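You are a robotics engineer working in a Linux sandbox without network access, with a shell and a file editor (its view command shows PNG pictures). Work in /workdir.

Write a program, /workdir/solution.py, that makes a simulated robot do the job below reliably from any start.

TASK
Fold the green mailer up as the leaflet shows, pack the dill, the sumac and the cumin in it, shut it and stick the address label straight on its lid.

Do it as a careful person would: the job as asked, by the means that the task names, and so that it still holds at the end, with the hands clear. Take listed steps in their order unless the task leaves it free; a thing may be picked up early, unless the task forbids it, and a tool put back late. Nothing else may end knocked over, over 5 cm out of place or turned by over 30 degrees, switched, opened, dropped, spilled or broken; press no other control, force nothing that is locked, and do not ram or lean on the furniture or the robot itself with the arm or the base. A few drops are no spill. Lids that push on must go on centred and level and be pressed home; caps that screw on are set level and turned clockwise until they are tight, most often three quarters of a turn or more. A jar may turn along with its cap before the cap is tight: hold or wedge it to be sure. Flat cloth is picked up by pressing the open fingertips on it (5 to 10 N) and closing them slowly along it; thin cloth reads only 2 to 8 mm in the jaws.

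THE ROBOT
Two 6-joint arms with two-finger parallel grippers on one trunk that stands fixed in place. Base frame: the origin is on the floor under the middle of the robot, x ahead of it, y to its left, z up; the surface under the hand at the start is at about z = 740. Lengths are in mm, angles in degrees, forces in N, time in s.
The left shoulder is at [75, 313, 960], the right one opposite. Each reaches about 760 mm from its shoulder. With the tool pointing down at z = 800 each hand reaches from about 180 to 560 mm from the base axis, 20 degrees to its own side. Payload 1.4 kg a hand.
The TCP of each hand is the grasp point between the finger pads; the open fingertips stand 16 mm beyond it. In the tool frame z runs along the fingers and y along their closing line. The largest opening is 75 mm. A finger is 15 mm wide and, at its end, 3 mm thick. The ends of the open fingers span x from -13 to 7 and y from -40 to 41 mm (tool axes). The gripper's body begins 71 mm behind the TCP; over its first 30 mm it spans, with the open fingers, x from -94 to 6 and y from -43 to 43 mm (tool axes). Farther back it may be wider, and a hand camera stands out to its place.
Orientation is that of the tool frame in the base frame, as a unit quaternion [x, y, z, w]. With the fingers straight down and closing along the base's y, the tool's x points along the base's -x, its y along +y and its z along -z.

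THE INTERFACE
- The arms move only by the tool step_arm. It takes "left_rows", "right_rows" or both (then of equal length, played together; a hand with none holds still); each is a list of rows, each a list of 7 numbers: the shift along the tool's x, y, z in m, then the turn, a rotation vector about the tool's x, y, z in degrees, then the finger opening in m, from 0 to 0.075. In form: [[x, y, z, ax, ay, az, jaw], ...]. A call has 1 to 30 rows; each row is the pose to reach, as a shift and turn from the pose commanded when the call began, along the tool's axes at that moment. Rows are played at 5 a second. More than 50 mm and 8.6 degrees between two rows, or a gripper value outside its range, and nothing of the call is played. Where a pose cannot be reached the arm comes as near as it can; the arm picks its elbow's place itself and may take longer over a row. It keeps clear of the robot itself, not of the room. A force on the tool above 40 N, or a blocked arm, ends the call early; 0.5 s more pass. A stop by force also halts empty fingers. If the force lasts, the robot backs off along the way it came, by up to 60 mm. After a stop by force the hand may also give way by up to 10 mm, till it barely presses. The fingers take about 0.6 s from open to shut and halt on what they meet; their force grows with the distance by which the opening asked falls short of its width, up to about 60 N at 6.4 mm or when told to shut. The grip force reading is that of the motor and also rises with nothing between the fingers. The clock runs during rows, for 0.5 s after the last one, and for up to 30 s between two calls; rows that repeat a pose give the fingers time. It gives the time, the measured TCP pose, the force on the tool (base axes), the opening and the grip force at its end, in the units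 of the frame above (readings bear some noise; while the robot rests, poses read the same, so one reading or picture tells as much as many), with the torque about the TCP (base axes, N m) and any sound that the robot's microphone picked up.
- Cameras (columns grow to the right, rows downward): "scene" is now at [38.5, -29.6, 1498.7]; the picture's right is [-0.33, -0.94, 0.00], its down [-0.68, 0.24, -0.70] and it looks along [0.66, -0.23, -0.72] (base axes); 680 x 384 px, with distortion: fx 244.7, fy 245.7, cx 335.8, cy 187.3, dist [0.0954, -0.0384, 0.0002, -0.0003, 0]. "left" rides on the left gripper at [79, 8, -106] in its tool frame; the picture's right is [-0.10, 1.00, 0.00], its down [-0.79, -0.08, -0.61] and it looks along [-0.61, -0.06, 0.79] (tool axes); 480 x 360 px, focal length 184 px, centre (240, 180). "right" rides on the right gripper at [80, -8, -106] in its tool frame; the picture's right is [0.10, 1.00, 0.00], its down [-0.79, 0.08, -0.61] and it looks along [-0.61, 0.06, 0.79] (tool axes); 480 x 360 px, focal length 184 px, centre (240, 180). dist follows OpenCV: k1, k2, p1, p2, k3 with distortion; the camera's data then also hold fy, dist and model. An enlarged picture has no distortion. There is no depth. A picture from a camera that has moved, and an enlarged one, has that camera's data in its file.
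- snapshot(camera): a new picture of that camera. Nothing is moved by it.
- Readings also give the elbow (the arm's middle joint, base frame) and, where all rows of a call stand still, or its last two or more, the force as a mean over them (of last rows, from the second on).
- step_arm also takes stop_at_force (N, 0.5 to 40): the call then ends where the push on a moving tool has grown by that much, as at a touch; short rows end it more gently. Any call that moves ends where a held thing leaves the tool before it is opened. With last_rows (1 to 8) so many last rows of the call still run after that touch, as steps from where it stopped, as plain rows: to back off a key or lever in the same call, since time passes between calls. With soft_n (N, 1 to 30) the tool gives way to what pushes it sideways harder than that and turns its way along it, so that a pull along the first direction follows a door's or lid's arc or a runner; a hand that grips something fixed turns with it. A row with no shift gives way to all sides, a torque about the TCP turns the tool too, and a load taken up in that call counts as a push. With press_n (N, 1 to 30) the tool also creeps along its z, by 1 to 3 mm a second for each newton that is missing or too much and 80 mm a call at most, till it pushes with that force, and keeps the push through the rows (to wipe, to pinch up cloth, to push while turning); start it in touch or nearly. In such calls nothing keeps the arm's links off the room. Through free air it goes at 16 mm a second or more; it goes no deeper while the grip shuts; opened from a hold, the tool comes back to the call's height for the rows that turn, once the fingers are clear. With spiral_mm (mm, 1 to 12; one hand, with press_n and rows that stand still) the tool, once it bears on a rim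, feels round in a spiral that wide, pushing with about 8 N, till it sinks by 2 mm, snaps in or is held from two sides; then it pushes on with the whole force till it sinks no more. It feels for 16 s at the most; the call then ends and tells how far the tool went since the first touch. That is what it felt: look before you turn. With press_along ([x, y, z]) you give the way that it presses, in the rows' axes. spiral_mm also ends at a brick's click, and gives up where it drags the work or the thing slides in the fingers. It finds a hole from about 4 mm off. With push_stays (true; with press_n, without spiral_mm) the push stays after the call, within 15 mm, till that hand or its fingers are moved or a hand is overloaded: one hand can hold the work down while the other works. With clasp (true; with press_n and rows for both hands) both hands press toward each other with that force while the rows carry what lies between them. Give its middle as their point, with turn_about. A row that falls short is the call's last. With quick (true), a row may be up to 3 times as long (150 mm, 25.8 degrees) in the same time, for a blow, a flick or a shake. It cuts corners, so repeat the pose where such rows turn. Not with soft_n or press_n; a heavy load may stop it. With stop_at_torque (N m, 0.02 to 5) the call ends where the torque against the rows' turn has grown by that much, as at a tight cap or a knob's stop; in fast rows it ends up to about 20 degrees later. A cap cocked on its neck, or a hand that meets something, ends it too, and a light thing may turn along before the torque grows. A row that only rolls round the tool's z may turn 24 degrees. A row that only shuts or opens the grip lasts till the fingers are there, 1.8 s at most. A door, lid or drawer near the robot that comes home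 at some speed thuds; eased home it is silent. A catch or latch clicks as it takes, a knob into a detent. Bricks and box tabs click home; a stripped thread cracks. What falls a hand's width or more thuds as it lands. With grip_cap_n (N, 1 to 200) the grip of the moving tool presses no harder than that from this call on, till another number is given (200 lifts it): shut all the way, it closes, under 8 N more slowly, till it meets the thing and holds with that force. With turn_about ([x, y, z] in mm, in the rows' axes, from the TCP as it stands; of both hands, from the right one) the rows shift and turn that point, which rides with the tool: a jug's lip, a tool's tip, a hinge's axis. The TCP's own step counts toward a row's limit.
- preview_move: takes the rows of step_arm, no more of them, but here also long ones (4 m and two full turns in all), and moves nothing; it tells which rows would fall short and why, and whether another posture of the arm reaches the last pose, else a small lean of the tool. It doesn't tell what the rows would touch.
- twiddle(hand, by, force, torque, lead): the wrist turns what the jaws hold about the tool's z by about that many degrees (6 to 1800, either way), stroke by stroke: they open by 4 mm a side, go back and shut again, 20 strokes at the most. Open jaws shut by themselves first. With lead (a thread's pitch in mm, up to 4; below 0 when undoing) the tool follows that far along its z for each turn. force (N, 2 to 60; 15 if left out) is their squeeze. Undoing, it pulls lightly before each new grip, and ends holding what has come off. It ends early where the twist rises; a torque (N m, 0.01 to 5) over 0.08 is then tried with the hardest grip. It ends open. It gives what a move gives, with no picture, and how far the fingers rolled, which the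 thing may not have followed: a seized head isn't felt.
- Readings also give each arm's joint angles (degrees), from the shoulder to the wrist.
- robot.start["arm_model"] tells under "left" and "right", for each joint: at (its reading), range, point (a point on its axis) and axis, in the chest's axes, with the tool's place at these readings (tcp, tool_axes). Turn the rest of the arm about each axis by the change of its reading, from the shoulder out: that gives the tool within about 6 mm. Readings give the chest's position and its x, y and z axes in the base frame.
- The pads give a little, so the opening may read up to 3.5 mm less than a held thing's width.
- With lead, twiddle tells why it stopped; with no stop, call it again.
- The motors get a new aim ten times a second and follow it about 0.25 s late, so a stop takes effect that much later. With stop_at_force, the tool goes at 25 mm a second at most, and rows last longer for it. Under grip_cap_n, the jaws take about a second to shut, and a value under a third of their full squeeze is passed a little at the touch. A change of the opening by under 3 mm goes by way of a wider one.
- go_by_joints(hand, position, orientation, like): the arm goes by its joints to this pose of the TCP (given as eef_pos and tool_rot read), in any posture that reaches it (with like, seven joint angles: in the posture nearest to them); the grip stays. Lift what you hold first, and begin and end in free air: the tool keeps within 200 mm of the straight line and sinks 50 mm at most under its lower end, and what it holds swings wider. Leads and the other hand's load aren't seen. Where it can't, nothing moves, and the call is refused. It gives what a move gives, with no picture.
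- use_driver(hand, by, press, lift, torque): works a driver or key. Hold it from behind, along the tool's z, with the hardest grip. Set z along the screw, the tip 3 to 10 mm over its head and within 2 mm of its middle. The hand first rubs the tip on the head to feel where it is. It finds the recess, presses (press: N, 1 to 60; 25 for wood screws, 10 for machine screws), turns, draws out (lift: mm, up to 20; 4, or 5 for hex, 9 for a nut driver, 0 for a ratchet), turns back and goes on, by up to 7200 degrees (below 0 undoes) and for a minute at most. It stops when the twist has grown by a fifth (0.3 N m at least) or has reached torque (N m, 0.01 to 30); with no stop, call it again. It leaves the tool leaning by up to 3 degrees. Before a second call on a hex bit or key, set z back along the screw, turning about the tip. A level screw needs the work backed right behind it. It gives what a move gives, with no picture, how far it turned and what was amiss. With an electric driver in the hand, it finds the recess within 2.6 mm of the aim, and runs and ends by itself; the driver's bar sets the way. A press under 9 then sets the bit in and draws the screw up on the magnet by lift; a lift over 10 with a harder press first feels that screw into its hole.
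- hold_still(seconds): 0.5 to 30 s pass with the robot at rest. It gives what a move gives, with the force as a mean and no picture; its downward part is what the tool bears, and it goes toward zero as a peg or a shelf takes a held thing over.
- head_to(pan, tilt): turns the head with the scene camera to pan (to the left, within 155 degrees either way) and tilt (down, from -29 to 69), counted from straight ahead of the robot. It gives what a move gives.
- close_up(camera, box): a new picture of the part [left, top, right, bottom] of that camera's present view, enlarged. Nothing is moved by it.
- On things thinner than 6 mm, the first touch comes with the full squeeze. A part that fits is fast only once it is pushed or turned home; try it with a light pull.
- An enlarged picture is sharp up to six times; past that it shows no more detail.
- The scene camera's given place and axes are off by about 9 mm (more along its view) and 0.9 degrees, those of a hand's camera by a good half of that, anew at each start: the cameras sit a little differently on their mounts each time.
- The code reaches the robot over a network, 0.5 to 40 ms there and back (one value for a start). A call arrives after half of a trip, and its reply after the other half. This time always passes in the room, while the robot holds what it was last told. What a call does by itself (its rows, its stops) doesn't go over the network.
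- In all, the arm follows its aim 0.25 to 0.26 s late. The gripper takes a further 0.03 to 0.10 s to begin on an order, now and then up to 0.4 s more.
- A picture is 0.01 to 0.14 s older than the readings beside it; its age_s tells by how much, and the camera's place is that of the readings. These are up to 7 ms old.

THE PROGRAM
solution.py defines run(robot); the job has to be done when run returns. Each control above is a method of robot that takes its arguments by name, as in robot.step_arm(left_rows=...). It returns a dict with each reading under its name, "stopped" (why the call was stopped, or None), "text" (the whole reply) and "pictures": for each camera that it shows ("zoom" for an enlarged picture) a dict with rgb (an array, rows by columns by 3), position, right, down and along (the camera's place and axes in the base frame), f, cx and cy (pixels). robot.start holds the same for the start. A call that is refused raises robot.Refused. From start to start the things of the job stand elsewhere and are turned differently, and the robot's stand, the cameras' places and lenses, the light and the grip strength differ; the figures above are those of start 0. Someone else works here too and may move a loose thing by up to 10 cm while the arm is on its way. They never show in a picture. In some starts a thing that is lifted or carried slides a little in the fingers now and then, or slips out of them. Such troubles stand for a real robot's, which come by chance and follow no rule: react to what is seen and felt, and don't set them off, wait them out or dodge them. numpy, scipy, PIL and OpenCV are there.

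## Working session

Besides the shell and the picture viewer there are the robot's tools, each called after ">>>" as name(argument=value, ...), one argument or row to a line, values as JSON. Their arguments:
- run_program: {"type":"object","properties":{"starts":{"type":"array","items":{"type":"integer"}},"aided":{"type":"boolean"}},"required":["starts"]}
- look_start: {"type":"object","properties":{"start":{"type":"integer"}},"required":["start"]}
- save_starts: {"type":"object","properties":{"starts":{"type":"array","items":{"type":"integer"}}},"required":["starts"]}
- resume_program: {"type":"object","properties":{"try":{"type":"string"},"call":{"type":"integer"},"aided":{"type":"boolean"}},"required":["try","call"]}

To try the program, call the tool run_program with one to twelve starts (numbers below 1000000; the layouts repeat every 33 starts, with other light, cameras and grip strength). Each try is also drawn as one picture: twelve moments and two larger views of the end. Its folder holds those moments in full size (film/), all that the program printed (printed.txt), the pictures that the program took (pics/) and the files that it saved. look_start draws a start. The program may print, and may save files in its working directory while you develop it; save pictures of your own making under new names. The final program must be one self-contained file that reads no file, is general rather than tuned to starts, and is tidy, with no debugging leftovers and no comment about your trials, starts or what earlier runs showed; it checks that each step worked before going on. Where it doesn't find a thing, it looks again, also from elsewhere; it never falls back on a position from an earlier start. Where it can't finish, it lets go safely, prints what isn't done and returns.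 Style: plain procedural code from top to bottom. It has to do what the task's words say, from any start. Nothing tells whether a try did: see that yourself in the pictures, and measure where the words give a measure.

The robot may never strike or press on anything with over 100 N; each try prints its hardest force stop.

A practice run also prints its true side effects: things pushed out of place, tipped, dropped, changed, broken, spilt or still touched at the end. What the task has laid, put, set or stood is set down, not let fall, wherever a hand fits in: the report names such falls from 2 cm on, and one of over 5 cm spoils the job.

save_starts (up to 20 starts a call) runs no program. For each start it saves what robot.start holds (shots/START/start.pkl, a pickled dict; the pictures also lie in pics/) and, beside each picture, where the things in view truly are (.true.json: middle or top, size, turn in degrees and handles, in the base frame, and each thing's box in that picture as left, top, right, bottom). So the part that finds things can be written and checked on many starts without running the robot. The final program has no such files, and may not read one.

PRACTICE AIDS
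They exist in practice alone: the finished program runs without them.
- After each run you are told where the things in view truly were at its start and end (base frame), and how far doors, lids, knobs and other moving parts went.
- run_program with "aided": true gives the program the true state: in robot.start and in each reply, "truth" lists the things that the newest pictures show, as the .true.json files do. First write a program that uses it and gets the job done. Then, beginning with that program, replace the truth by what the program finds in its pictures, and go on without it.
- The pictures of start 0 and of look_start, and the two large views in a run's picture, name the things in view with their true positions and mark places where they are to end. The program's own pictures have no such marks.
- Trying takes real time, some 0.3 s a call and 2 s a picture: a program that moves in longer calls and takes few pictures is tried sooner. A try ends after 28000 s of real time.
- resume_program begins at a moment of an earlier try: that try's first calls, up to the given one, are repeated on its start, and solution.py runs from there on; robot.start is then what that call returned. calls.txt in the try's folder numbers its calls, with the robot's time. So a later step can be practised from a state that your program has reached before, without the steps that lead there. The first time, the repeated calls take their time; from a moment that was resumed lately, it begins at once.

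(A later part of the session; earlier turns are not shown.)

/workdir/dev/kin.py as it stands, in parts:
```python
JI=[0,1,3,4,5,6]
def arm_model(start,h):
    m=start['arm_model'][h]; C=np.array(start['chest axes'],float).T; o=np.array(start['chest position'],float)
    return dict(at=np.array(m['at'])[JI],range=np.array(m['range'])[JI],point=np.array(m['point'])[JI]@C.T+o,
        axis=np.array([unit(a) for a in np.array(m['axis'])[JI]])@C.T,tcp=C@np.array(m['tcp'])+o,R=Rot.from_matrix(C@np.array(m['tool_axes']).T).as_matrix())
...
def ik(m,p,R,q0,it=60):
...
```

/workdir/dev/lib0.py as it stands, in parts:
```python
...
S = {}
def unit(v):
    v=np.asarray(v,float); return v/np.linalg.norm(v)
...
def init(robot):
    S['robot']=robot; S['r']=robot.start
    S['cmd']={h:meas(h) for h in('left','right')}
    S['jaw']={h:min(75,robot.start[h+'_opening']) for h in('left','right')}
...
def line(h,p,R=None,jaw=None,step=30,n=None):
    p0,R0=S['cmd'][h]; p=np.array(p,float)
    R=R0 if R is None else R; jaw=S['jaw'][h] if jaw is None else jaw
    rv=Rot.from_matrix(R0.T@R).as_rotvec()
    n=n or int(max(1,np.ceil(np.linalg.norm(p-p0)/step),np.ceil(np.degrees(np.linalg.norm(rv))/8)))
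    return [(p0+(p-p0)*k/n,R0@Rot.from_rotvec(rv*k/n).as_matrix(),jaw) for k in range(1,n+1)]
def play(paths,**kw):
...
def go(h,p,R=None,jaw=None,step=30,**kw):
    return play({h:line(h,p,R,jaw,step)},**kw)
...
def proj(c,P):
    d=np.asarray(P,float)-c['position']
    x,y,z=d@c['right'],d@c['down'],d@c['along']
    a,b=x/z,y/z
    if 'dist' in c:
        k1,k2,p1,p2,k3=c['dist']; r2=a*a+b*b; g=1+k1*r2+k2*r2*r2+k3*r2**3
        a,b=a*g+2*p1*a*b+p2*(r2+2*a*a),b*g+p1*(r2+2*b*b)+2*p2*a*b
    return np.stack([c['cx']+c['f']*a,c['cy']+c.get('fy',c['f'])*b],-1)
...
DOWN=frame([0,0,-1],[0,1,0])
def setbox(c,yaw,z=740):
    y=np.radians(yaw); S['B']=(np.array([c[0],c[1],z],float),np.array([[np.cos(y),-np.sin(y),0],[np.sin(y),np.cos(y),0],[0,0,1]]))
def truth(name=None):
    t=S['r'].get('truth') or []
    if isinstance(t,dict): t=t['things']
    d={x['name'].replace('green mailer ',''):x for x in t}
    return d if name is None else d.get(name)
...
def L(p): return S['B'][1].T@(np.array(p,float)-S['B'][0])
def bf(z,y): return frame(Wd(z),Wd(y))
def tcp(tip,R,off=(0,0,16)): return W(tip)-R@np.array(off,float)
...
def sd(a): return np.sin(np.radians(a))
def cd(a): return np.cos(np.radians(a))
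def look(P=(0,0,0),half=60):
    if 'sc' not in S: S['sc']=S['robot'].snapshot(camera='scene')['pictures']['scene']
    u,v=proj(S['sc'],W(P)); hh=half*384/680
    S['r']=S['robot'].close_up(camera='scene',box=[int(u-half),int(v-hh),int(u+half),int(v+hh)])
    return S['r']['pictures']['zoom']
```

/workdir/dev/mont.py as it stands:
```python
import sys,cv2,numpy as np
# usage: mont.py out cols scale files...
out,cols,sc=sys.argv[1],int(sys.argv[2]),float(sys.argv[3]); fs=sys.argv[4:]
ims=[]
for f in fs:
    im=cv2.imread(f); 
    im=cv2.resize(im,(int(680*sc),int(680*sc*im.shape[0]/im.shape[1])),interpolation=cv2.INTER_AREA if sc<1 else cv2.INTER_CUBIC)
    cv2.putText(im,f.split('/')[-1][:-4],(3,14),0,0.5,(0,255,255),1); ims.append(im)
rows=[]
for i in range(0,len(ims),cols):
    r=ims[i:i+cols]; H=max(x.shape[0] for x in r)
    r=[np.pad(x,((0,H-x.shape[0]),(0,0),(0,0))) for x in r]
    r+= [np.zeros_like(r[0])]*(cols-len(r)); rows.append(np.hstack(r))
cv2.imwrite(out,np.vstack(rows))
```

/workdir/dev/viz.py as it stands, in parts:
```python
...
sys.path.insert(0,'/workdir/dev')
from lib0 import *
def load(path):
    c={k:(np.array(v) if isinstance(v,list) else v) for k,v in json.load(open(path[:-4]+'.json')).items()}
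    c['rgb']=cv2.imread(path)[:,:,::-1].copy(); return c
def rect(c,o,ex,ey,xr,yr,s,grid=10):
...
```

```bash
cd /workdir; head -24 runs/006_start19/printed.txt; python3 dev/mont.py /tmp/m.png 2 1 runs/006_start19/pics/*zoom.png
```

```text
 left t 4.1 meas [373.7  13.  875.6] err [-0.3  0.1  1.1] rot [ 0.6 -0.3 -0.2] F [0.4, -0.6, 1.7] op 0.0 q [31.5, 32.5, 0.0, 90.7, 43.1, 69.7, 34.6]
 right t 4.1 meas [241.7 -99.4 873.3] err [-5.4 -3.3 -1.2] rot [-0.4  1.3 -1.6] F [0.3, 2.4, -1.2] op 0.0 q [64.9, 4.4, 0.0, 129.1, 36.6, 111.6, -26.5]
 left t 5.4 meas [372.9  15.5 776.2] err [-1.1  2.6  1.7] rot [1.  0.5 0.1] F [0.0, -0.1, 0.8] op 0.0 q [31.2, 43.0, 0.0, 98.2, 25.8, 69.6, 34.8]
 right t 5.4 meas [ 242.3 -100.6  775.5] err [-4.8 -4.5  1. ] rot [-1.1  0.7 -0.4] F [-0.8, 0.0, 1.5] op 0.0 q [65.2, 20.9, 0.0, 138.2, 10.9, 112.1, -27.6]
 BOX ([365.0, -44.0, 741.0], -89.0, 0) {} zero: low lbe rfe fw lwt lfe bw liw row llw
 l t 6.4 tip [-51.3  10.6  13.6] cmd [-50.  10.  12.] rot [0.1 0.6 0.1] F [-1.2 -2.3  1.5] op 0.0
 l t 7.2 tip [-50.9  11.   10.7] cmd [-50.  10.   8.] rot [0.1 0.4 0.1] F [-0.7 -1.2  3.3] op 0.0
 l t 7.9 tip [-49.7   9.2   9.5] cmd [-50.  10.   4.] rot [-0.3 -0.3 -0. ] F [-2.6  0.7  9.3] op 0.0
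 l t 8.6 tip [-49.4   8.5   8.4] cmd [-50.  10.   0.] rot [-0.9 -0.6 -0. ] F [-7.6 -1.2 16.2] op 0.0
 l t 9.3 tip [-49.5   8.2   7.4] cmd [-50.  10.  -4.] rot [-1.4 -1.1  0.1] F [-7.   1.6 21.2] op 0.0
 l t 10.1 tip [-49.3   7.7   6.7] cmd [-50.  10.  -8.] rot [-1.7 -1.5  0.2] F [-8.7  3.3 25.4] op 0.0
 l t 10.8 tip [-48.3   5.8   5.4] cmd [-50.  10. -12.] rot [-2.2 -2.1  0. ] F [-11.3   3.   29.5] op 0.0
 r t 11.8 tip [  50.9 -114.6   12.4] cmd [  50. -112.   12.] rot [-0.4 -0.1 -0.3] F [-0.4 -0.7  1.5] op 0.0
 r t 12.5 tip [  50.4 -113.6    8.8] cmd [  50. -112.    8.] rot [-0.3  0.  -0.4] F [ 1.1 -0.5  2.8] op 0.0
 r t 13.2 tip [  50.2 -113.7    4.7] cmd [  50. -112.    4.] rot [-0.3  0.  -0.4] F [-0.8 -0.3  3.1] op 0.0
 r t 14.0 tip [  51.3 -113.9    1.4] cmd [  50. -112.    0.] rot [-0.3 -0.1 -0.4] F [-0.  -2.8  7.7] op 0.0
 r t 14.7 tip [  51.9 -113.8    0.7] cmd [  50. -112.   -4.] rot [ 0.3 -0.8 -0.2] F [-0.7 -8.6 20. ] op 0.0
 r t 15.4 tip [  52.5 -113.6   -0.1] cmd [  50. -112.   -8.] rot [ 0.5 -1.1 -0.1] F [ -2.2 -13.   29.8] op 0.0
 BOX ([365.0, -47.0, 741.0], -89.0, 0) {} zero: low fw lbe rfe lwt bw lfe liw llw row
 r t 16.4 tip [  52.3 -112.6    0.7] cmd [  50. -106.   -3.] rot [-0.7 -0.6 -0.3] F [ -1.1 -13.9  20.6] op 0.0
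 BOX ([365.0, -47.0, 741.0], -89.0, 0) {} zero: low fw lbe rfe lwt bw lfe liw row llw
 r t 17.1 tip [  52.9 -112.2    0.5] cmd [  50. -102.   -3.] rot [-1.7 -0.8 -0.4] F [ -3.5 -17.5  26.1] op 0.0
 BOX ([364.0, -47.0, 741.0], -89.0, 0) {} zero: low fw lbe rfe lwt bw lfe liw row llw
STOPPED stopped in row 1 (right hand): the force on the tool passed its limit at 41 N (the readings are from after the stop); the commanded pose is now the measured one
```

View /tmp/m.png

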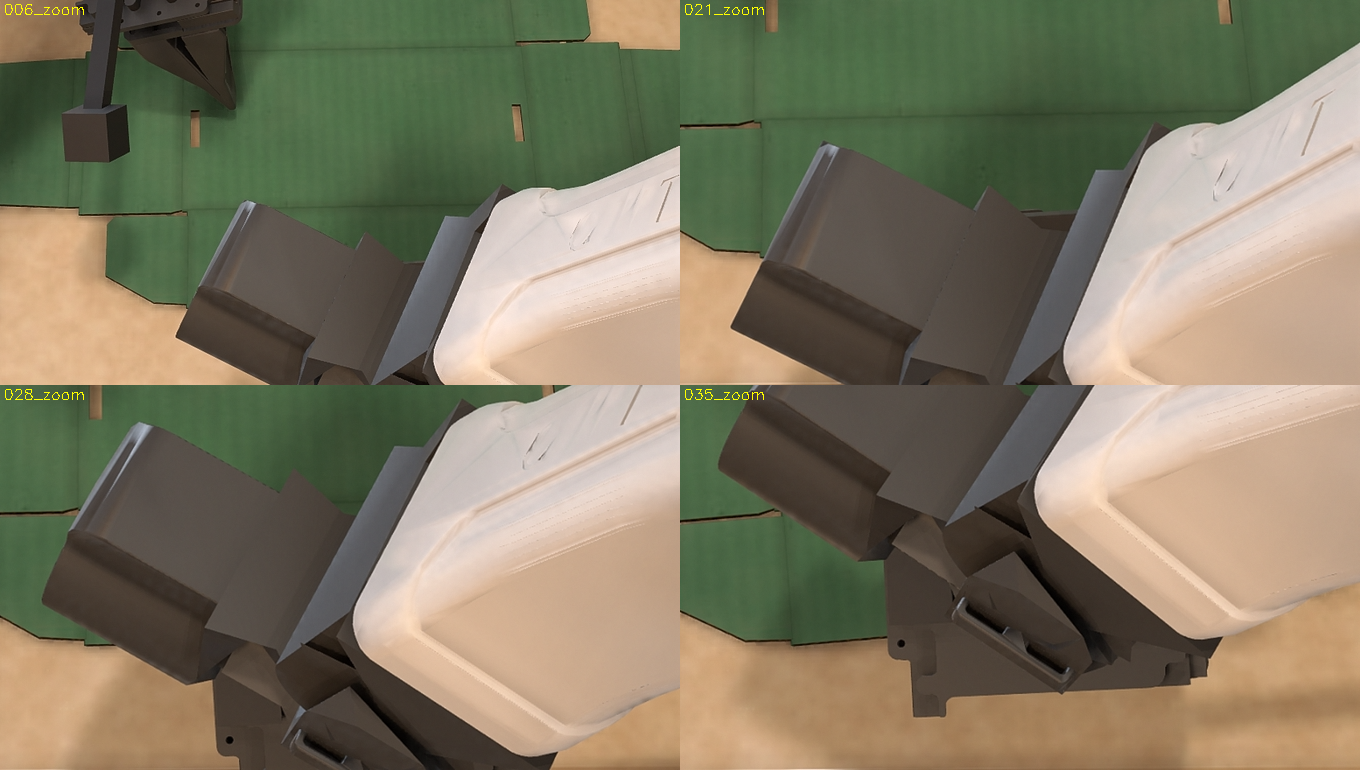

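```bash
cd /workdir; python3 - <<'EOF'
import sys; sys.path.insert(0,'/workdir/dev')
from viz import *
d='runs/004_start1/pics/'
y=np.radians(-64.75); ex=np.array([np.cos(y),np.sin(y),0]); ey=np.array([-np.sin(y),np.cos(y),0])
o=np.array([415,1,743])+6.5*ex+1.8*ey
cv2.imwrite('/tmp/m2.png',rect(load(d+'009_zoom.png'),o,ex,ey,(-140,140),(80,250),4.5))
EOF
```

```text
(no output)
```

View /tmp/m2.png

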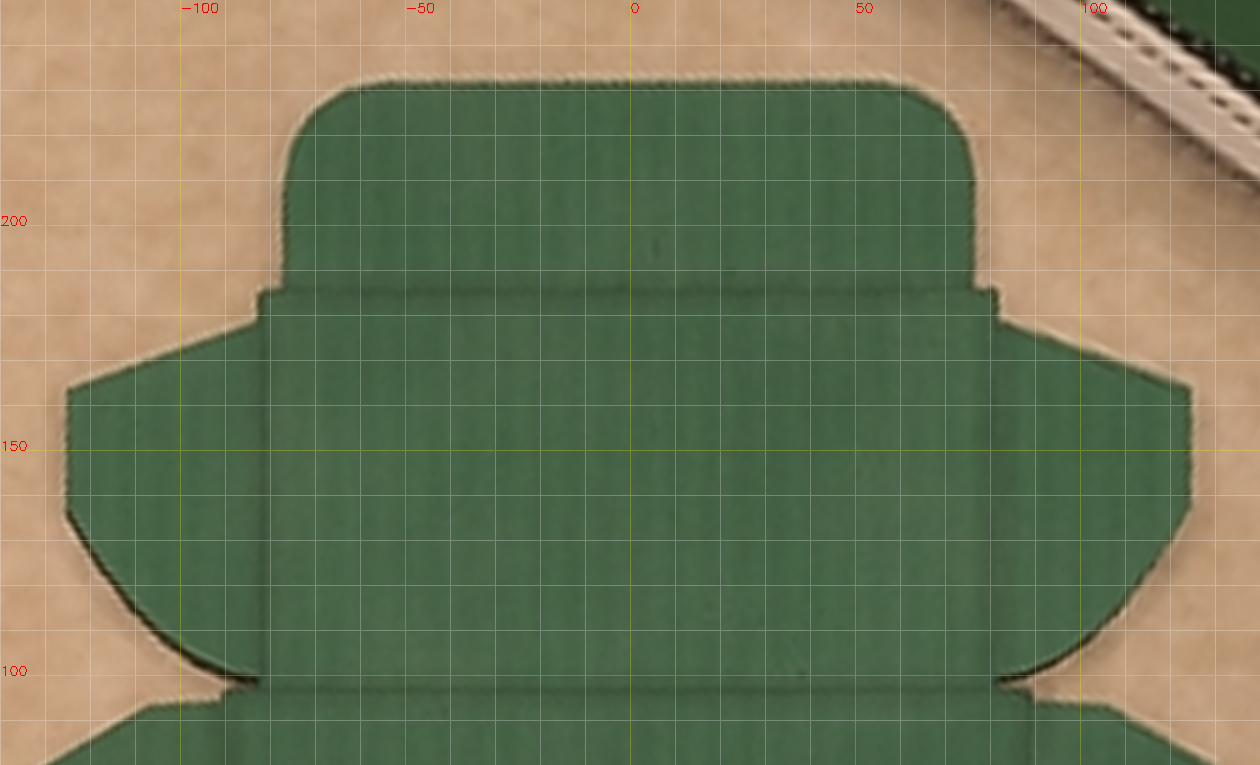

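```bash
cd /workdir/dev; cat > e3.py <<'EOF'
def run(robot):
    init(robot)
    m=truth('green mailer'); setbox(m['centre'],m['yaw'])
    S['r']=robot.head_to(pan=0, tilt=62)
    M={h:arm_model(robot.start,h) for h in('left','right')}
    rng=np.random.default_rng(1)
    park={'left':np.array([280,450,950.]),'right':np.array([280,-420,970.])}
    play({h:line(h,park[h],DOWN,step=45) for h in park})
    data=[]
    c=look([0,60,0],125); data.append(('scene',c,None))
    for h in('left','right'):
        sg=1 if h=='left' else -1
        n=0
        while n<16:
            q0=np.array(S['r'][h+'_joint angles'])[JI]
            z=unit([sg*rng.uniform(-0.3,0.9),rng.uniform(-0.4,0.7),-1]); a=rng.uniform(-100,100)
            R=bf(z,[-cd(a),-sd(a),0])
            tip=np.array([rng.uniform(-110,110)-sg*30,rng.uniform(-60,130),rng.uniform(50,130)])
            p=tcp(tip,R); q,e=ik(M[h],p,R,q0)
            if e>0.5 or (q<M[h]['range'][:,0]+5).any() or (q>M[h]['range'][:,1]-5).any() or q[2]<25: continue
            cam=p+R@[80,0,-106]; al=R@[-0.61,0,0.79]
            if al[2]>-0.55 or cam[2]<850: continue
            hit=L(cam+al*(740-cam[2])/al[2])
            if abs(hit[0])>130 or abs(hit[1]-40)>120: continue
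            go(h,p,R,step=45); n+=1
            r=robot.snapshot(camera=h)
            data.append((h,r['pictures'][h],{k:v for k,v in S['r'].items() if k.startswith(h)}))
        go(h,park[h],DOWN,step=45)
    pickle.dump((data,M,S['B']),open('cal.pkl','wb'))
EOF
cat lib0.py kin.py e3.py > ../solution.py
```

```text
(no output)
```

>>> run_program(
  starts=[19,7,27],
  aided=true,
)

```text
start 19: the program crashed; ended at 4 s after 4 calls; force stops 0; side effects: none; picture: runs/007_start19/film.png
truly, at the start (base frame, mm): green mailer middle [365.0, -44.0, 741.0], turned -89.0 degrees; dill middle [336.0, 478.0, 759.0], turned -147.0 degrees; green mailer inside top [369.0, -44.0, 743.0], turned -89.0 degrees; sumac middle [382.0, 406.0, 759.0], turned -147.0 degrees; cumin middle [429.0, 335.0, 759.0], turned -147.0 degrees; address label middle [399.0, -329.0, 815.0], turned -109.0 degrees; green mailer front wall middle [293.0, -44.0, 741.0], turned to 0.0 degrees (shut 90.0, open 0.0); green mailer left front ear middle [293.0, 65.0, 741.0], turned to -0.0 degrees (shut 90.0, open 0.0); green mailer left outer wall middle [364.0, 76.0, 741.0], turned to -0.0 degrees (shut 90.0, open 0.0); green mailer right front ear middle [295.0, -154.0, 741.0], turned to -0.0 degrees (shut 90.0, open 0.0); green mailer left wall top middle [364.0, 106.0, 741.0], turned to -0.0 degrees (shut 90.0, open 0.0); green mailer back wall middle [439.0, -43.0, 741.0], turned to -0.0 degrees (shut 90.0, open 0.0); green mailer left inner wall middle [364.0, 135.0, 741.0], turned to -0.0 degrees (shut 90.0, open 0.0); green mailer left back ear middle [436.0, 67.0, 741.0], turned to 0.0 degrees (shut 90.0, open 0.0); green mailer right outer wall middle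 [367.0, -164.0, 741.0], turned to -0.0 degrees (shut 90.0, open 0.0); green mailer right wall top middle [367.0, -194.0, 741.0], turned to -0.0 degrees (shut 90.0, open 0.0)
truly, at the end (base frame, mm): green mailer middle [365.0, -44.0, 741.0], turned -89.0 degrees; dill middle [336.0, 478.0, 759.0], turned -147.0 degrees; green mailer inside top [369.0, -44.0, 743.0], turned -89.0 degrees; sumac middle [382.0, 406.0, 759.0], turned -147.0 degrees; cumin middle [429.0, 335.0, 759.0], turned -147.0 degrees; address label middle [399.0, -329.0, 815.0], turned -109.0 degrees; white parcel board middle [382.0, 406.0, 744.0], turned -147.0 degrees; label feeder middle [445.0, -345.0, 777.0], turned -109.0 degrees; green mailer right inner wall middle [367.0, -223.0, 741.0], turned to 0.0 degrees (shut 90.0, open 0.0); green mailer right wall top middle [367.0, -194.0, 741.0], turned to -0.0 degrees (shut 90.0, open 0.0); green mailer right front ear middle [295.0, -154.0, 741.0], turned to -0.0 degrees (shut 90.0, open 0.0); green mailer right outer wall middle [367.0, -164.0, 741.0], turned to -0.0 degrees (shut 90.0, open 0.0); green mailer left inner wall middle [364.0, 135.0, 741.0], turned to -0.0 degrees (shut 90.0, open 0.0); green mailer right back ear middle [438.0, -153.0, 741.0], turned to 0.0 degrees (shut 90.0, open 0.0); green mailer left wall top middle [364.0, 106.0, 741.0], turned to -0.0 degrees (shut 90.0, open 0.0); green mailer right lid wing middle [511.0, -143.0, 741.0], turned to 0.0 degrees (shut 90.0, open 0.0)
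truly, parts that move: green mailer front wall turns from 90 (shut) to 0 (open) degrees: 0 at the start, 0 to 0 on the way, 0 at the end; green mailer left front ear turns from 90 (shut) to 0 (open) degrees: -0 at the start, -0 to -0 on the way, -0 at the end; green mailer left outer wall turns from 90 (shut) to 0 (open) degrees: -0 at the start, -0 to -0 on the way, -0 at the end; green mailer right front ear turns from 90 (shut) to 0 (open) degrees: -0 at the start, -0 to -0 on the way, -0 at the end; green mailer left wall top turns from 90 (shut) to 0 (open) degrees: -0 at the start, -0 to -0 on the way, -0 at the end; green mailer back wall turns from 90 (shut) to 0 (open) degrees: -0 at the start, -0 to -0 on the way, -0 at the end; green mailer left inner wall turns from 90 (shut) to 0 (open) degrees: -0 at the start, -0 to -0 on the way, -0 at the end; green mailer left back ear turns from 90 (shut) to 0 (open) degrees: 0 at the start, 0 to 0 on the way, 0 at the end
Traceback (most recent call last):
  File "solution.py", line 126, in run
    q0=np.array(S['r'][h+'_joint angles'])[JI]
                ~~~~~~^^^^^^^^^^^^^^^^^^^
KeyError: 'left_joint angles'

start 7: the program crashed; ended at 3 s after 4 calls; force stops 0; side effects: none; picture: runs/007_start7/film.png
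truly, at the start (base frame, mm): green mailer middle [402.0, -9.0, 741.0], turned -94.0 degrees; dill middle [488.0, 413.0, 759.0], turned 138.0 degrees; green mailer inside top [406.0, -10.0, 743.0], turned -94.0 degrees; sumac middle [431.0, 349.0, 759.0], turned 138.0 degrees; cumin middle [375.0, 286.0, 759.0], turned 138.0 degrees; address label middle [459.0, -262.0, 815.0], turned -124.0 degrees; white parcel board middle [431.0, 349.0, 744.0], turned 138.0 degrees; green mailer left inner wall middle [416.0, 169.0, 741.0], turned to -0.0 degrees (shut 90.0, open 0.0); green mailer left wall top middle [413.0, 140.0, 741.0], turned to -0.0 degrees (shut 90.0, open 0.0); green mailer left front ear middle [339.0, 106.0, 741.0], turned to -0.0 degrees (shut 90.0, open 0.0); label feeder middle [499.0, -289.0, 777.0], turned -124.0 degrees; green mailer left outer wall middle [411.0, 110.0, 741.0], turned to -0.0 degrees (shut 90.0, open 0.0); green mailer right inner wall middle [388.0, -188.0, 741.0], turned to 0.0 degrees (shut 90.0, open 0.0); green mailer left back ear middle [481.0, 94.0, 741.0], turned to 0.0 degrees (shut 90.0, open 0.0); green mailer right wall top middle [390.0, -159.0, 741.0], turned to -0.0 degrees (shut 90.0, open 0.0); green mailer right front ear middle [322.0, -113.0, 741.0], turned to -0.0 degrees (shut 90.0, open 0.0)
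truly, at the end (base frame, mm): green mailer middle [402.0, -9.0, 741.0], turned -94.0 degrees; dill middle [488.0, 413.0, 759.0], turned 138.0 degrees; green mailer inside top [406.0, -10.0, 743.0], turned -94.0 degrees; sumac middle [431.0, 349.0, 759.0], turned 138.0 degrees; cumin middle [375.0, 286.0, 759.0], turned 138.0 degrees; address label middle [459.0, -262.0, 815.0], turned -124.0 degrees; white parcel board middle [431.0, 349.0, 744.0], turned 138.0 degrees; label feeder middle [499.0, -289.0, 777.0], turned -124.0 degrees; green mailer right inner wall middle [388.0, -188.0, 741.0], turned to 0.0 degrees (shut 90.0, open 0.0); green mailer right wall top middle [390.0, -159.0, 741.0], turned to -0.0 degrees (shut 90.0, open 0.0); green mailer left inner wall middle [416.0, 169.0, 741.0], turned to -0.0 degrees (shut 90.0, open 0.0); green mailer right front ear middle [322.0, -113.0, 741.0], turned to -0.0 degrees (shut 90.0, open 0.0); green mailer right outer wall middle [392.0, -129.0, 741.0], turned to -0.0 degrees (shut 90.0, open 0.0); green mailer left wall top middle [413.0, 140.0, 741.0], turned to -0.0 degrees (shut 90.0, open 0.0); green mailer left front ear middle [339.0, 106.0, 741.0], turned to -0.0 degrees (shut 90.0, open 0.0); green mailer right back ear middle [464.0, -125.0, 741.0], turned to 0.0 degrees (shut 90.0, open 0.0)
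truly, parts that move: green mailer left inner wall turns from 90 (shut) to 0 (open) degrees: -0 at the start, -0 to -0 on the way, -0 at the end; green mailer left wall top turns from 90 (shut) to 0 (open) degrees: -0 at the start, -0 to -0 on the way, -0 at the end; green mailer left front ear turns from 90 (shut) to 0 (open) degrees: -0 at the start, -0 to -0 on the way, -0 at the end; green mailer left outer wall turns from 90 (shut) to 0 (open) degrees: -0 at the start, -0 to -0 on the way, -0 at the end; green mailer right inner wall turns from 90 (shut) to 0 (open) degrees: 0 at the start, 0 to 0 on the way, 0 at the end; green mailer left back ear turns from 90 (shut) to 0 (open) degrees: 0 at the start, 0 to 0 on the way, 0 at the end; green mailer right wall top turns from 90 (shut) to 0 (open) degrees: -0 at the start, -0 to -0 on the way, -0 at the end; green mailer right front ear turns from 90 (shut) to 0 (open) degrees: -0 at the start, -0 to -0 on the way, -0 at the end
Traceback (most recent call last):
  File "solution.py", line 126, in run
    q0=np.array(S['r'][h+'_joint angles'])[JI]
                ~~~~~~^^^^^^^^^^^^^^^^^^^
KeyError: 'left_joint angles'

start 27: the program crashed; ended at 3 s after 4 calls; force stops 0; side effects: none; picture: runs/007_start27/film.png
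truly, at the start (base frame, mm): green mailer middle [412.0, 40.0, 741.0], turned -95.0 degrees; dill middle [583.0, 469.0, 759.0], turned 109.0 degrees; green mailer inside top [416.0, 40.0, 743.0], turned -95.0 degrees; sumac middle [503.0, 441.0, 759.0], turned 109.0 degrees; cumin middle [422.0, 414.0, 759.0], turned 109.0 degrees; address label middle [474.0, -328.0, 815.0], turned -94.0 degrees; label feeder middle [521.0, -331.0, 777.0], turned -94.0 degrees; green mailer right inner wall middle [397.0, -138.0, 741.0], turned to 0.0 degrees (shut 90.0, open 0.0); green mailer right wall top middle [399.0, -109.0, 741.0], turned to -0.0 degrees (shut 90.0, open 0.0); white parcel board middle [503.0, 441.0, 744.0], turned 109.0 degrees; green mailer right outer wall middle [402.0, -79.0, 741.0], turned to -0.0 degrees (shut 90.0, open 0.0); green mailer right front ear middle [332.0, -63.0, 741.0], turned to -0.0 degrees (shut 90.0, open 0.0); green mailer right back ear middle [474.0, -75.0, 741.0], turned to 0.0 degrees (shut 90.0, open 0.0)
truly, at the end (base frame, mm): green mailer middle [412.0, 40.0, 741.0], turned -95.0 degrees; dill middle [583.0, 469.0, 759.0], turned 109.0 degrees; green mailer inside top [416.0, 40.0, 743.0], turned -95.0 degrees; sumac middle [503.0, 441.0, 759.0], turned 109.0 degrees; cumin middle [422.0, 414.0, 759.0], turned 109.0 degrees; address label middle [474.0, -328.0, 815.0], turned -94.0 degrees; white parcel board middle [503.0, 441.0, 744.0], turned 109.0 degrees; label feeder middle [521.0, -331.0, 777.0], turned -94.0 degrees; green mailer left inner wall middle [428.0, 219.0, 741.0], turned to -0.0 degrees (shut 90.0, open 0.0); green mailer left wall top middle [426.0, 190.0, 741.0], turned to -0.0 degrees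 (shut 90.0, open 0.0); green mailer left front ear middle [351.0, 156.0, 741.0], turned to -0.0 degrees (shut 90.0, open 0.0); green mailer right inner wall middle [397.0, -138.0, 741.0], turned to 0.0 degrees (shut 90.0, open 0.0); green mailer left outer wall middle [423.0, 160.0, 741.0], turned to -0.0 degrees (shut 90.0, open 0.0); green mailer right wall top middle [399.0, -109.0, 741.0], turned to -0.0 degrees (shut 90.0, open 0.0); green mailer left back ear middle [493.0, 143.0, 741.0], turned to 0.0 degrees (shut 90.0, open 0.0); green mailer right front ear middle [332.0, -63.0, 741.0], turned to -0.0 degrees (shut 90.0, open 0.0)
truly, parts that move: green mailer right inner wall turns from 90 (shut) to 0 (open) degrees: 0 at the start, 0 to 0 on the way, 0 at the end; green mailer right wall top turns from 90 (shut) to 0 (open) degrees: -0 at the start, -0 to -0 on the way, -0 at the end; green mailer right outer wall turns from 90 (shut) to 0 (open) degrees: -0 at the start, -0 to -0 on the way, -0 at the end; green mailer right front ear turns from 90 (shut) to 0 (open) degrees: -0 at the start, -0 to -0 on the way, -0 at the end; green mailer right back ear turns from 90 (shut) to 0 (open) degrees: 0 at the start, 0 to 0 on the way, 0 at the end; green mailer left inner wall turns from 90 (shut) to 0 (open) degrees: -0 at the start, -0 to -0 on the way, -0 at the end; green mailer left wall top turns from 90 (shut) to 0 (open) degrees: -0 at the start, -0 to -0 on the way, -0 at the end; green mailer left front ear turns from 90 (shut) to 0 (open) degrees: -0 at the start, -0 to -0 on the way, -0 at the end
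Traceback (most recent call last):
  File "solution.py", line 126, in run
    q0=np.array(S['r'][h+'_joint angles'])[JI]
                ~~~~~~^^^^^^^^^^^^^^^^^^^
KeyError: 'left_joint angles'
```

```bash
cd /workdir; ls runs; ls runs/*start27
```

```text
002_start1
004_start1
005_start1
006_start19
007_start19
007_start27
007_start7
calls.txt
film
film.png
pics
printed.txt
solution.py
```

```bash
cd /workdir/dev; python3 - <<'EOF'
s=open('lib0.py').read()
s=s.replace("""    S['r']=S['robot'].close_up(camera='scene',box=[int(u-half),int(v-hh),int(u+half),int(v+hh)])
    return S['r']['pictures']['zoom']""","""    r=S['robot'].close_up(camera='scene',box=[int(u-half),int(v-hh),int(u+half),int(v+hh)])
    if 'truth' in r: S['r']['truth']=r['truth']
    return r['pictures']['zoom']""")
s=s.replace("S = {}\n","S = {}\nimport builtins\ndef print(*a):\n    with open('log.txt','a') as f: builtins.print(*a,file=f)\n",1)
open('lib0.py','w').write(s)
s=open('viz.py').read().replace("from lib0 import *","from lib0 import *\nfrom builtins import print")
open('viz.py','w').write(s)
EOF
cat lib0.py kin.py e3.py > ../solution.py
```

```text
(no output)
```

>>> run_program(
  starts=[19,27],
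  aided=true,
)

```text
start 19: the program ran to its end; ended at 87 s after 70 calls; force stops 0; side effects: none; picture: runs/008_start19/film.png
truly, at the start (base frame, mm): green mailer middle [365.0, -44.0, 741.0], turned -89.0 degrees; dill middle [336.0, 478.0, 759.0], turned -147.0 degrees; green mailer inside top [369.0, -44.0, 743.0], turned -89.0 degrees; sumac middle [382.0, 406.0, 759.0], turned -147.0 degrees; cumin middle [429.0, 335.0, 759.0], turned -147.0 degrees; address label middle [399.0, -329.0, 815.0], turned -109.0 degrees; green mailer front wall middle [293.0, -44.0, 741.0], turned to 0.0 degrees (shut 90.0, open 0.0); green mailer left front ear middle [293.0, 65.0, 741.0], turned to -0.0 degrees (shut 90.0, open 0.0); green mailer left outer wall middle [364.0, 76.0, 741.0], turned to -0.0 degrees (shut 90.0, open 0.0); green mailer right front ear middle [295.0, -154.0, 741.0], turned to -0.0 degrees (shut 90.0, open 0.0); green mailer left wall top middle [364.0, 106.0, 741.0], turned to -0.0 degrees (shut 90.0, open 0.0); green mailer back wall middle [439.0, -43.0, 741.0], turned to -0.0 degrees (shut 90.0, open 0.0); green mailer left inner wall middle [364.0, 135.0, 741.0], turned to -0.0 degrees (shut 90.0, open 0.0); green mailer left back ear middle [436.0, 67.0, 741.0], turned to 0.0 degrees (shut 90.0, open 0.0); green mailer right outer wall middle [367.0, -164.0, 741.0], turned to -0.0 degrees (shut 90.0, open 0.0); green mailer right wall top middle [367.0, -194.0, 741.0], turned to -0.0 degrees (shut 90.0, open 0.0)
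truly, at the end (base frame, mm): green mailer middle [365.0, -44.0, 741.0], turned -89.0 degrees; dill middle [336.0, 478.0, 759.0], turned -147.0 degrees; green mailer inside top [369.0, -44.0, 743.0], turned -89.0 degrees; sumac middle [382.0, 406.0, 759.0], turned -147.0 degrees; cumin middle [429.0, 335.0, 759.0], turned -147.0 degrees; address label middle [399.0, -329.0, 815.0], turned -109.0 degrees; white parcel board middle [382.0, 406.0, 744.0], turned -147.0 degrees; label feeder middle [445.0, -345.0, 777.0], turned -109.0 degrees; green mailer right inner wall middle [367.0, -223.0, 741.0], turned to 0.0 degrees (shut 90.0, open 0.0); green mailer right wall top middle [367.0, -194.0, 741.0], turned to -0.0 degrees (shut 90.0, open 0.0); green mailer right front ear middle [295.0, -154.0, 741.0], turned to -0.0 degrees (shut 90.0, open 0.0); green mailer right outer wall middle [367.0, -164.0, 741.0], turned to -0.0 degrees (shut 90.0, open 0.0); green mailer left inner wall middle [364.0, 135.0, 741.0], turned to -0.0 degrees (shut 90.0, open 0.0); green mailer right back ear middle [438.0, -153.0, 741.0], turned to 0.0 degrees (shut 90.0, open 0.0); green mailer left wall top middle [364.0, 106.0, 741.0], turned to -0.0 degrees (shut 90.0, open 0.0); green mailer right lid wing middle [511.0, -143.0, 741.0], turned to 0.0 degrees (shut 90.0, open 0.0)
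truly, parts that move: green mailer front wall turns from 90 (shut) to 0 (open) degrees: 0 at the start, 0 to 0 on the way, 0 at the end; green mailer left front ear turns from 90 (shut) to 0 (open) degrees: -0 at the start, -0 to -0 on the way, -0 at the end; green mailer left outer wall turns from 90 (shut) to 0 (open) degrees: -0 at the start, -0 to -0 on the way, -0 at the end; green mailer right front ear turns from 90 (shut) to 0 (open) degrees: -0 at the start, -0 to -0 on the way, -0 at the end; green mailer left wall top turns from 90 (shut) to 0 (open) degrees: -0 at the start, -0 to -0 on the way, -0 at the end; green mailer back wall turns from 90 (shut) to 0 (open) degrees: -0 at the start, -0 to -0 on the way, -0 at the end; green mailer left inner wall turns from 90 (shut) to 0 (open) degrees: -0 at the start, -0 to -0 on the way, -0 at the end; green mailer left back ear turns from 90 (shut) to 0 (open) degrees: 0 at the start, 0 to 0 on the way, 0 at the end

start 27: the program ran to its end; ended at 70 s after 70 calls; force stops 0; side effects: none; picture: runs/008_start27/film.png
truly, at the start (base frame, mm): green mailer middle [412.0, 40.0, 741.0], turned -95.0 degrees; dill middle [583.0, 469.0, 759.0], turned 109.0 degrees; green mailer inside top [416.0, 40.0, 743.0], turned -95.0 degrees; sumac middle [503.0, 441.0, 759.0], turned 109.0 degrees; cumin middle [422.0, 414.0, 759.0], turned 109.0 degrees; address label middle [474.0, -328.0, 815.0], turned -94.0 degrees; label feeder middle [521.0, -331.0, 777.0], turned -94.0 degrees; green mailer right inner wall middle [397.0, -138.0, 741.0], turned to 0.0 degrees (shut 90.0, open 0.0); green mailer right wall top middle [399.0, -109.0, 741.0], turned to -0.0 degrees (shut 90.0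, open 0.0); white parcel board middle [503.0, 441.0, 744.0], turned 109.0 degrees; green mailer right outer wall middle [402.0, -79.0, 741.0], turned to -0.0 degrees (shut 90.0, open 0.0); green mailer right front ear middle [332.0, -63.0, 741.0], turned to -0.0 degrees (shut 90.0, open 0.0); green mailer right back ear middle [474.0, -75.0, 741.0], turned to 0.0 degrees (shut 90.0, open 0.0)
truly, at the end (base frame, mm): green mailer middle [417.0, 49.0, 742.0], turned -95.0 degrees; dill middle [583.0, 469.0, 759.0], turned 109.0 degrees; green mailer inside top [421.0, 49.0, 743.0], turned -95.0 degrees; sumac middle [503.0, 441.0, 759.0], turned 109.0 degrees; cumin middle [422.0, 414.0, 759.0], turned 109.0 degrees; address label middle [474.0, -328.0, 815.0], turned -94.0 degrees; green mailer left front ear middle [356.0, 165.0, 742.0], turned to 0.2 degrees (shut 90.0, open 0.0); green mailer front wall middle [345.0, 56.0, 742.0], turned to 0.1 degrees (shut 90.0, open 0.0); green mailer left outer wall middle [428.0, 169.0, 742.0], turned to 0.0 degrees (shut 90.0, open 0.0); green mailer left wall top middle [431.0, 199.0, 742.0], turned to -0.0 degrees (shut 90.0, open 0.0); label feeder middle [521.0, -331.0, 777.0], turned -94.0 degrees; green mailer left inner wall middle [434.0, 227.0, 742.0], turned to -0.0 degrees (shut 90.0, open 0.0); green mailer left back ear middle [498.0, 152.0, 742.0], turned to 0.0 degrees (shut 90.0, open 0.0); green mailer right front ear middle [336.0, -54.0, 742.0], turned to 0.2 degrees (shut 90.0, open 0.0); green mailer back wall middle [490.0, 43.0, 742.0], turned to 0.0 degrees (shut 90.0, open 0.0); green mailer right lid wing middle [552.0, -64.0, 742.0], turned to -0.0 degrees (shut 90.0, open 0.0)
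truly, parts that move: green mailer right inner wall turns from 90 (shut) to 0 (open) degrees: 0 at the start, 0 to 0 on the way, -0 at the end; green mailer right wall top turns from 90 (shut) to 0 (open) degrees: -0 at the start, -0 to -0 on the way, -0 at the end; green mailer right outer wall turns from 90 (shut) to 0 (open) degrees: -0 at the start, -0 to 0.1 on the way, 0.1 at the end; green mailer right front ear turns from 90 (shut) to 0 (open) degrees: -0 at the start, -0 to 0.2 on the way, 0.2 at the end; green mailer right back ear turns from 90 (shut) to 0 (open) degrees: 0 at the start, 0 to 0.3 on the way, 0.3 at the end; green mailer left inner wall turns from 90 (shut) to 0 (open) degrees: -0 at the start, -0 to -0 on the way, -0 at the end; green mailer left wall top turns from 90 (shut) to 0 (open) degrees: -0 at the start, -0 to -0 on the way, -0 at the end; green mailer left front ear turns from 90 (shut) to 0 (open) degrees: -0 at the start, -0 to 0.2 on the way, 0.2 at the end
```

```bash
cd /workdir; ls runs/008*start27; python3 dev/mont.py /tmp/m.png 6 0.36 $(ls runs/008_start19/pics/*{left,right}.png | grep -v 000_ | head -30)
```

```text
cal.pkl
calls.txt
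film
film.png
pics
printed.txt
solution.py
```

View /tmp/m.png

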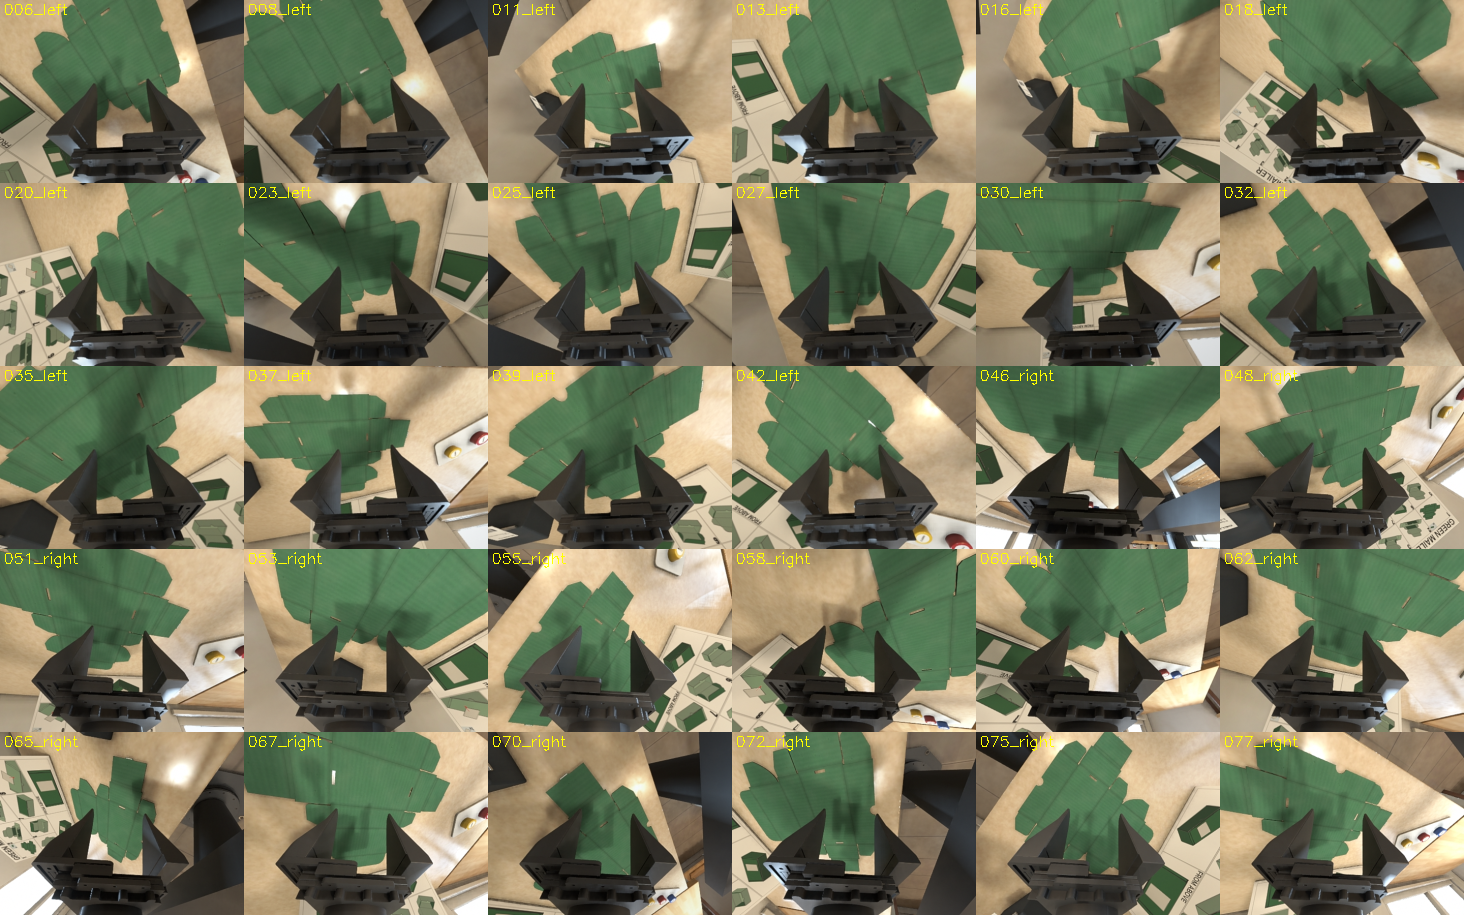

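```bash
cd /workdir/dev; cat > fit0.py <<'EOF'
from scipy.optimize import least_squares
HALF=[(0,-87.5),(5.5,-89),(9.5,-93),(11,-98.5),(89.5,-98.5),(89.5,-96.5),(106,-96),(131,-81),(131,-52.5),(127.5,-49),None,
      (131,-47.7),(145.7,-47.7),(145.7,-43.5),(202.5,-40.5),(202.5,-12),None,(202.5,12),(202.5,40.5),(145.7,43.5),(145.7,47.7),(131,47.7),None,
      (127.5,49),(131,52.5),(131,81.5),(106,96.5),(96,96.7),None,(94,104.5),(100,108),(112,119),(125,139),(125,166),(82.5,181),(82.5,188),None,(77,189),(77,213),(75.3,221.5),(70.7,228.3),(64,232.8),(56,234.5),(0,234.5)]
def outline(step=5):
    P=[];N=[];I=[]
    for i,(a,b) in enumerate(zip(HALF,HALF[1:])):
        if a is None or b is None: continue
        a,b=np.array(a),np.array(b); l=np.linalg.norm(b-a)
        if l<4: continue
        n=max(1,int(l/step)); d=(b-a)/l
        for t in (np.arange(n)+.5)/n:
            for s in(1,-1):
                P.append([s*(a+t*(b-a))[0],(a+t*(b-a))[1],0]); N.append([s*d[1],-d[0],0]); I.append(i)
    return np.array(P),np.array(N),np.array(I)
OP,ON,OI=outline()
def sample(im,uv):
    return cv2.remap(im,(uv[...,0]-.5).astype(np.float32),(uv[...,1]-.5).astype(np.float32),cv2.INTER_LINEAR,borderMode=cv2.BORDER_CONSTANT)
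def moved(c,x,piv):
    Q=Rot.from_rotvec(np.radians(x[3:6])).as_matrix(); d=dict(c)
    d['position']=piv+Q@(c['position']-piv)+x[:3]
    for k in('right','down','along'): d[k]=Q@c[k]
    return d
def edges(c,P,N,rng):
    im=c['rgb'].astype(np.float32); H,Wd_=im.shape[:2]
    uv=proj(c,P); T=np.cross([0,0,1.],N); t=proj(c,P+T)-uv; n=np.stack([t[:,1],-t[:,0]],1); n/=np.linalg.norm(n,axis=1)[:,None]
    n*=np.sign(((proj(c,P+N)-uv)*n).sum(1))[:,None]
    s=np.arange(-rng-5,rng+5.1,0.5); pr=sample(im,uv[:,None]+s[None,:,None]*n[:,None])
    r=pr[...,0]; g=(pr[...,1]-r)/(pr[...,1]+r+10)
    k=np.arange(10,len(s)-10)
    rise=(r[:,k+2]-r[:,k-2])/(r[:,k+2]+r[:,k-2]+20)
    gin=np.maximum(g[:,k-6],g[:,k-10]); gout=g[:,k+5]
    sc=(r[:,k+2]-r[:,k-2])*((gin>0.08)&(gout<-0.025)&(r[:,k+5]>1.4*r[:,k-6]))
    j=(sc*(1-0.5*np.abs(s[k])/(rng+1))).argmax(1); i=np.arange(len(P))
    d=r[:,2:]-r[:,:-2]; kk=k[j][:,None]+np.arange(-3,4); w=np.maximum(d[i[:,None],kk-1],0)**2+1e-6
    pos=(w*s[kk]).sum(1)/w.sum(1)
    e=uv+pos[:,None]*n
    ok=(sc[i,j]>8)&((P-c['position'])@c['along']>30)&(e[:,0]>6)&(e[:,0]<Wd_-6)&(e[:,1]>6)&(e[:,1]<H-6)
    return ok,e,n
def fit_cam(c,B,rngs=(25,15,8,4,3)):
    x=np.zeros(6); piv=c['position']
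    for rng in rngs:
        d=moved(c,x,piv); P=B[0]+OP@B[1].T; N=ON@B[1].T
        P[:,2]+=np.where(((d['position']-P)*N).sum(1)>0,0,2.8)
        ok,e,n=edges(d,P,N,rng)
        f=lambda x:((proj(moved(c,x,piv),P[ok])-e[ok])*n[ok]).sum(1)
        x=least_squares(lambda x:np.r_[f(x),x*[.03,.03,.03,.1,.1,.1]*rng/25],x,loss='cauchy',f_scale=max(0.4,rng/6)).x
    res=f(x); d=moved(c,x,piv)
    sc=((proj(d,P[ok]+N[ok])-proj(d,P[ok]))*n[ok]).sum(1)
    return d,x,res,ok,-res/sc,(P[ok],e[ok],n[ok])
EOF
cat > a1.py <<'EOF'
from viz import *
exec(open('kin.py').read()); exec(open('fit0.py').read())
data,M,B=pickle.load(open('../runs/008_start19/cal.pkl','rb'))
acc={}; out=[]
for h,c,r in data:
    d,x,res,ok,mm,obs=fit_cam(c,B)
    print(h,x,ok.sum(),np.median(np.abs(res)).round(2))
    out.append((h,c,r,d,obs,np.median(np.abs(res))))
    if np.median(np.abs(res))<0.6:
        for i,v in zip(OI[ok],mm): acc.setdefault(i,[]).append(v)
for i in sorted(acc): print(HALF[i],HALF[i+1],len(acc[i]),np.median(acc[i]).round(2))
pickle.dump((out,M,B),open('/tmp/fit.pkl','wb'))
EOF
time python3 a1.py
```

```text
scene [  6.7   3.3 -12.4   0.4  -0.    0. ] 250 0.16
left [  4.    3.4 -15.9   3.6   2.9  -1.6] 149 0.08
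left [  8.5  -0.1 -10.2   2.5   3.1  -0.3] 114 0.1
left [ 9.3  1.8 -2.7  2.   3.2 -0.5] 191 0.1
left [  9.2   1.8 -18.9   3.5   3.1  -0.7] 127 0.13
left [ 7.9  4.2 -5.3  2.6  2.7 -0.2] 161 0.12
left [  9.    9.  -18.5   4.6   3.1  -1. ] 132 0.14
left [ 12.1   3.1 -24.9   4.9   2.3  -0.4] 135 0.14
left [11.5  5.1 -6.3  3.4  2.9 -0.7] 153 0.09
left [20.7 -3.5 -0.3  3.7  1.4 -1.5] 177 0.12
left [17.4 11.6 -8.9  6.   2.6 -1.2] 138 0.09
left [ 9.9 13.6 -9.4  4.8  3.  -1.6] 145 0.12
left [  7.7   3.9 -19.7   4.5   2.5  -1.5] 158 0.09
left [12.5 13.  -5.   4.4  2.9 -0.7] 117 0.09
left [11.3 10.  -7.   4.4  2.4 -1.7] 203 0.1
left [15.1 11.4 -4.6  4.6  2.4 -0.7] 165 0.1
left [  7.4   3.8 -11.2   3.    3.2  -1. ] 163 0.1
right [-0.7  3.1 -1.2 -0.6 -0.2  1.9] 104 0.08
right [ 6.5  1.7 -1.1 -1.  -0.1  2.2] 180 0.1
right [ 5.1  2.2 -2.7 -0.9 -0.1  2.3] 150 0.11
right [ 5.6 -2.8 -2.7 -0.9  1.4  2.2] 115 0.08
right [ 7.1 -2.  -5.7 -1.6 -0.1  1.6] 149 0.08
right [ 0.5  6.6 -2.  -0.6  0.8  1.8] 140 0.11
right [ 3.   4.  -1.5 -0.7 -0.6  2.3] 150 0.11
right [ 6.1  1.  -2.9 -1.   0.5  2.2] 127 0.12
right [ 2.3  3.7 -3.8 -1.3  0.2  1.8] 199 0.12
right [ 5.8  3.9 -1.9 -0.5 -0.8  2.4] 115 0.11
right [ 3.9  5.  -1.7  0.3  0.   1.6] 86 0.09
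right [ 2.7  2.2 -3.3 -0.9  0.3  2.4] 139 0.11
right [ 3.7  0.8 -5.4 -0.8 -0.   2.6] 156 0.12
right [ 5.   3.  -1.1 -1.1 -0.1  1.8] 149 0.11
right [-0.6  2.6 -2.5 -0.2 -0.2  1.6] 116 0.09
right [ 4.3  5.  -0.1 -0.4 -0.3  2.1] 175 0.11
(0, -87.5) (5.5, -89) 42 0.12
(5.5, -89) (9.5, -93) 39 0.06
(9.5, -93) (11, -98.5) 35 -0.01
(11, -98.5) (89.5, -98.5) 532 0.02
(89.5, -96.5) (106, -96) 91 -0.22
(106, -96) (131, -81) 157 -0.06
(131, -81) (131, -52.5) 185 0.19
(131, -52.5) (127.5, -49) 40 -0.54
(131, -47.7) (145.7, -47.7) 80 -0.2
(145.7, -47.7) (145.7, -43.5) 31 -0.03
(145.7, -43.5) (202.5, -40.5) 354 0.0
(202.5, -40.5) (202.5, -12) 149 -0.0
(202.5, 12) (202.5, 40.5) 187 0.04
(202.5, 40.5) (145.7, 43.5) 443 0.0
(145.7, 43.5) (145.7, 47.7) 42 0.01
(145.7, 47.7) (131, 47.7) 90 -0.18
(127.5, 49) (131, 52.5) 33 -0.53
(131, 52.5) (131, 81.5) 233 0.28
(131, 81.5) (106, 96.5) 238 -0.39
(106, 96.5) (96, 96.7) 102 -0.7
(94, 104.5) (100, 108) 51 -0.55
(100, 108) (112, 119) 136 -0.55
(112, 119) (125, 139) 176 -0.25
(125, 139) (125, 166) 214 0.02
(125, 166) (82.5, 181) 363 0.13
(82.5, 181) (82.5, 188) 36 -0.39
(77, 189) (77, 213) 167 -0.2
(77, 213) (75.3, 221.5) 44 -0.15
(75.3, 221.5) (70.7, 228.3) 43 -0.27
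(70.7, 228.3) (64, 232.8) 43 -0.3
(64, 232.8) (56, 234.5) 42 -0.09
(56, 234.5) (0, 234.5) 510 -0.01
real	0m3.090s
user	0m2.316s
sys	0m0.228s
```

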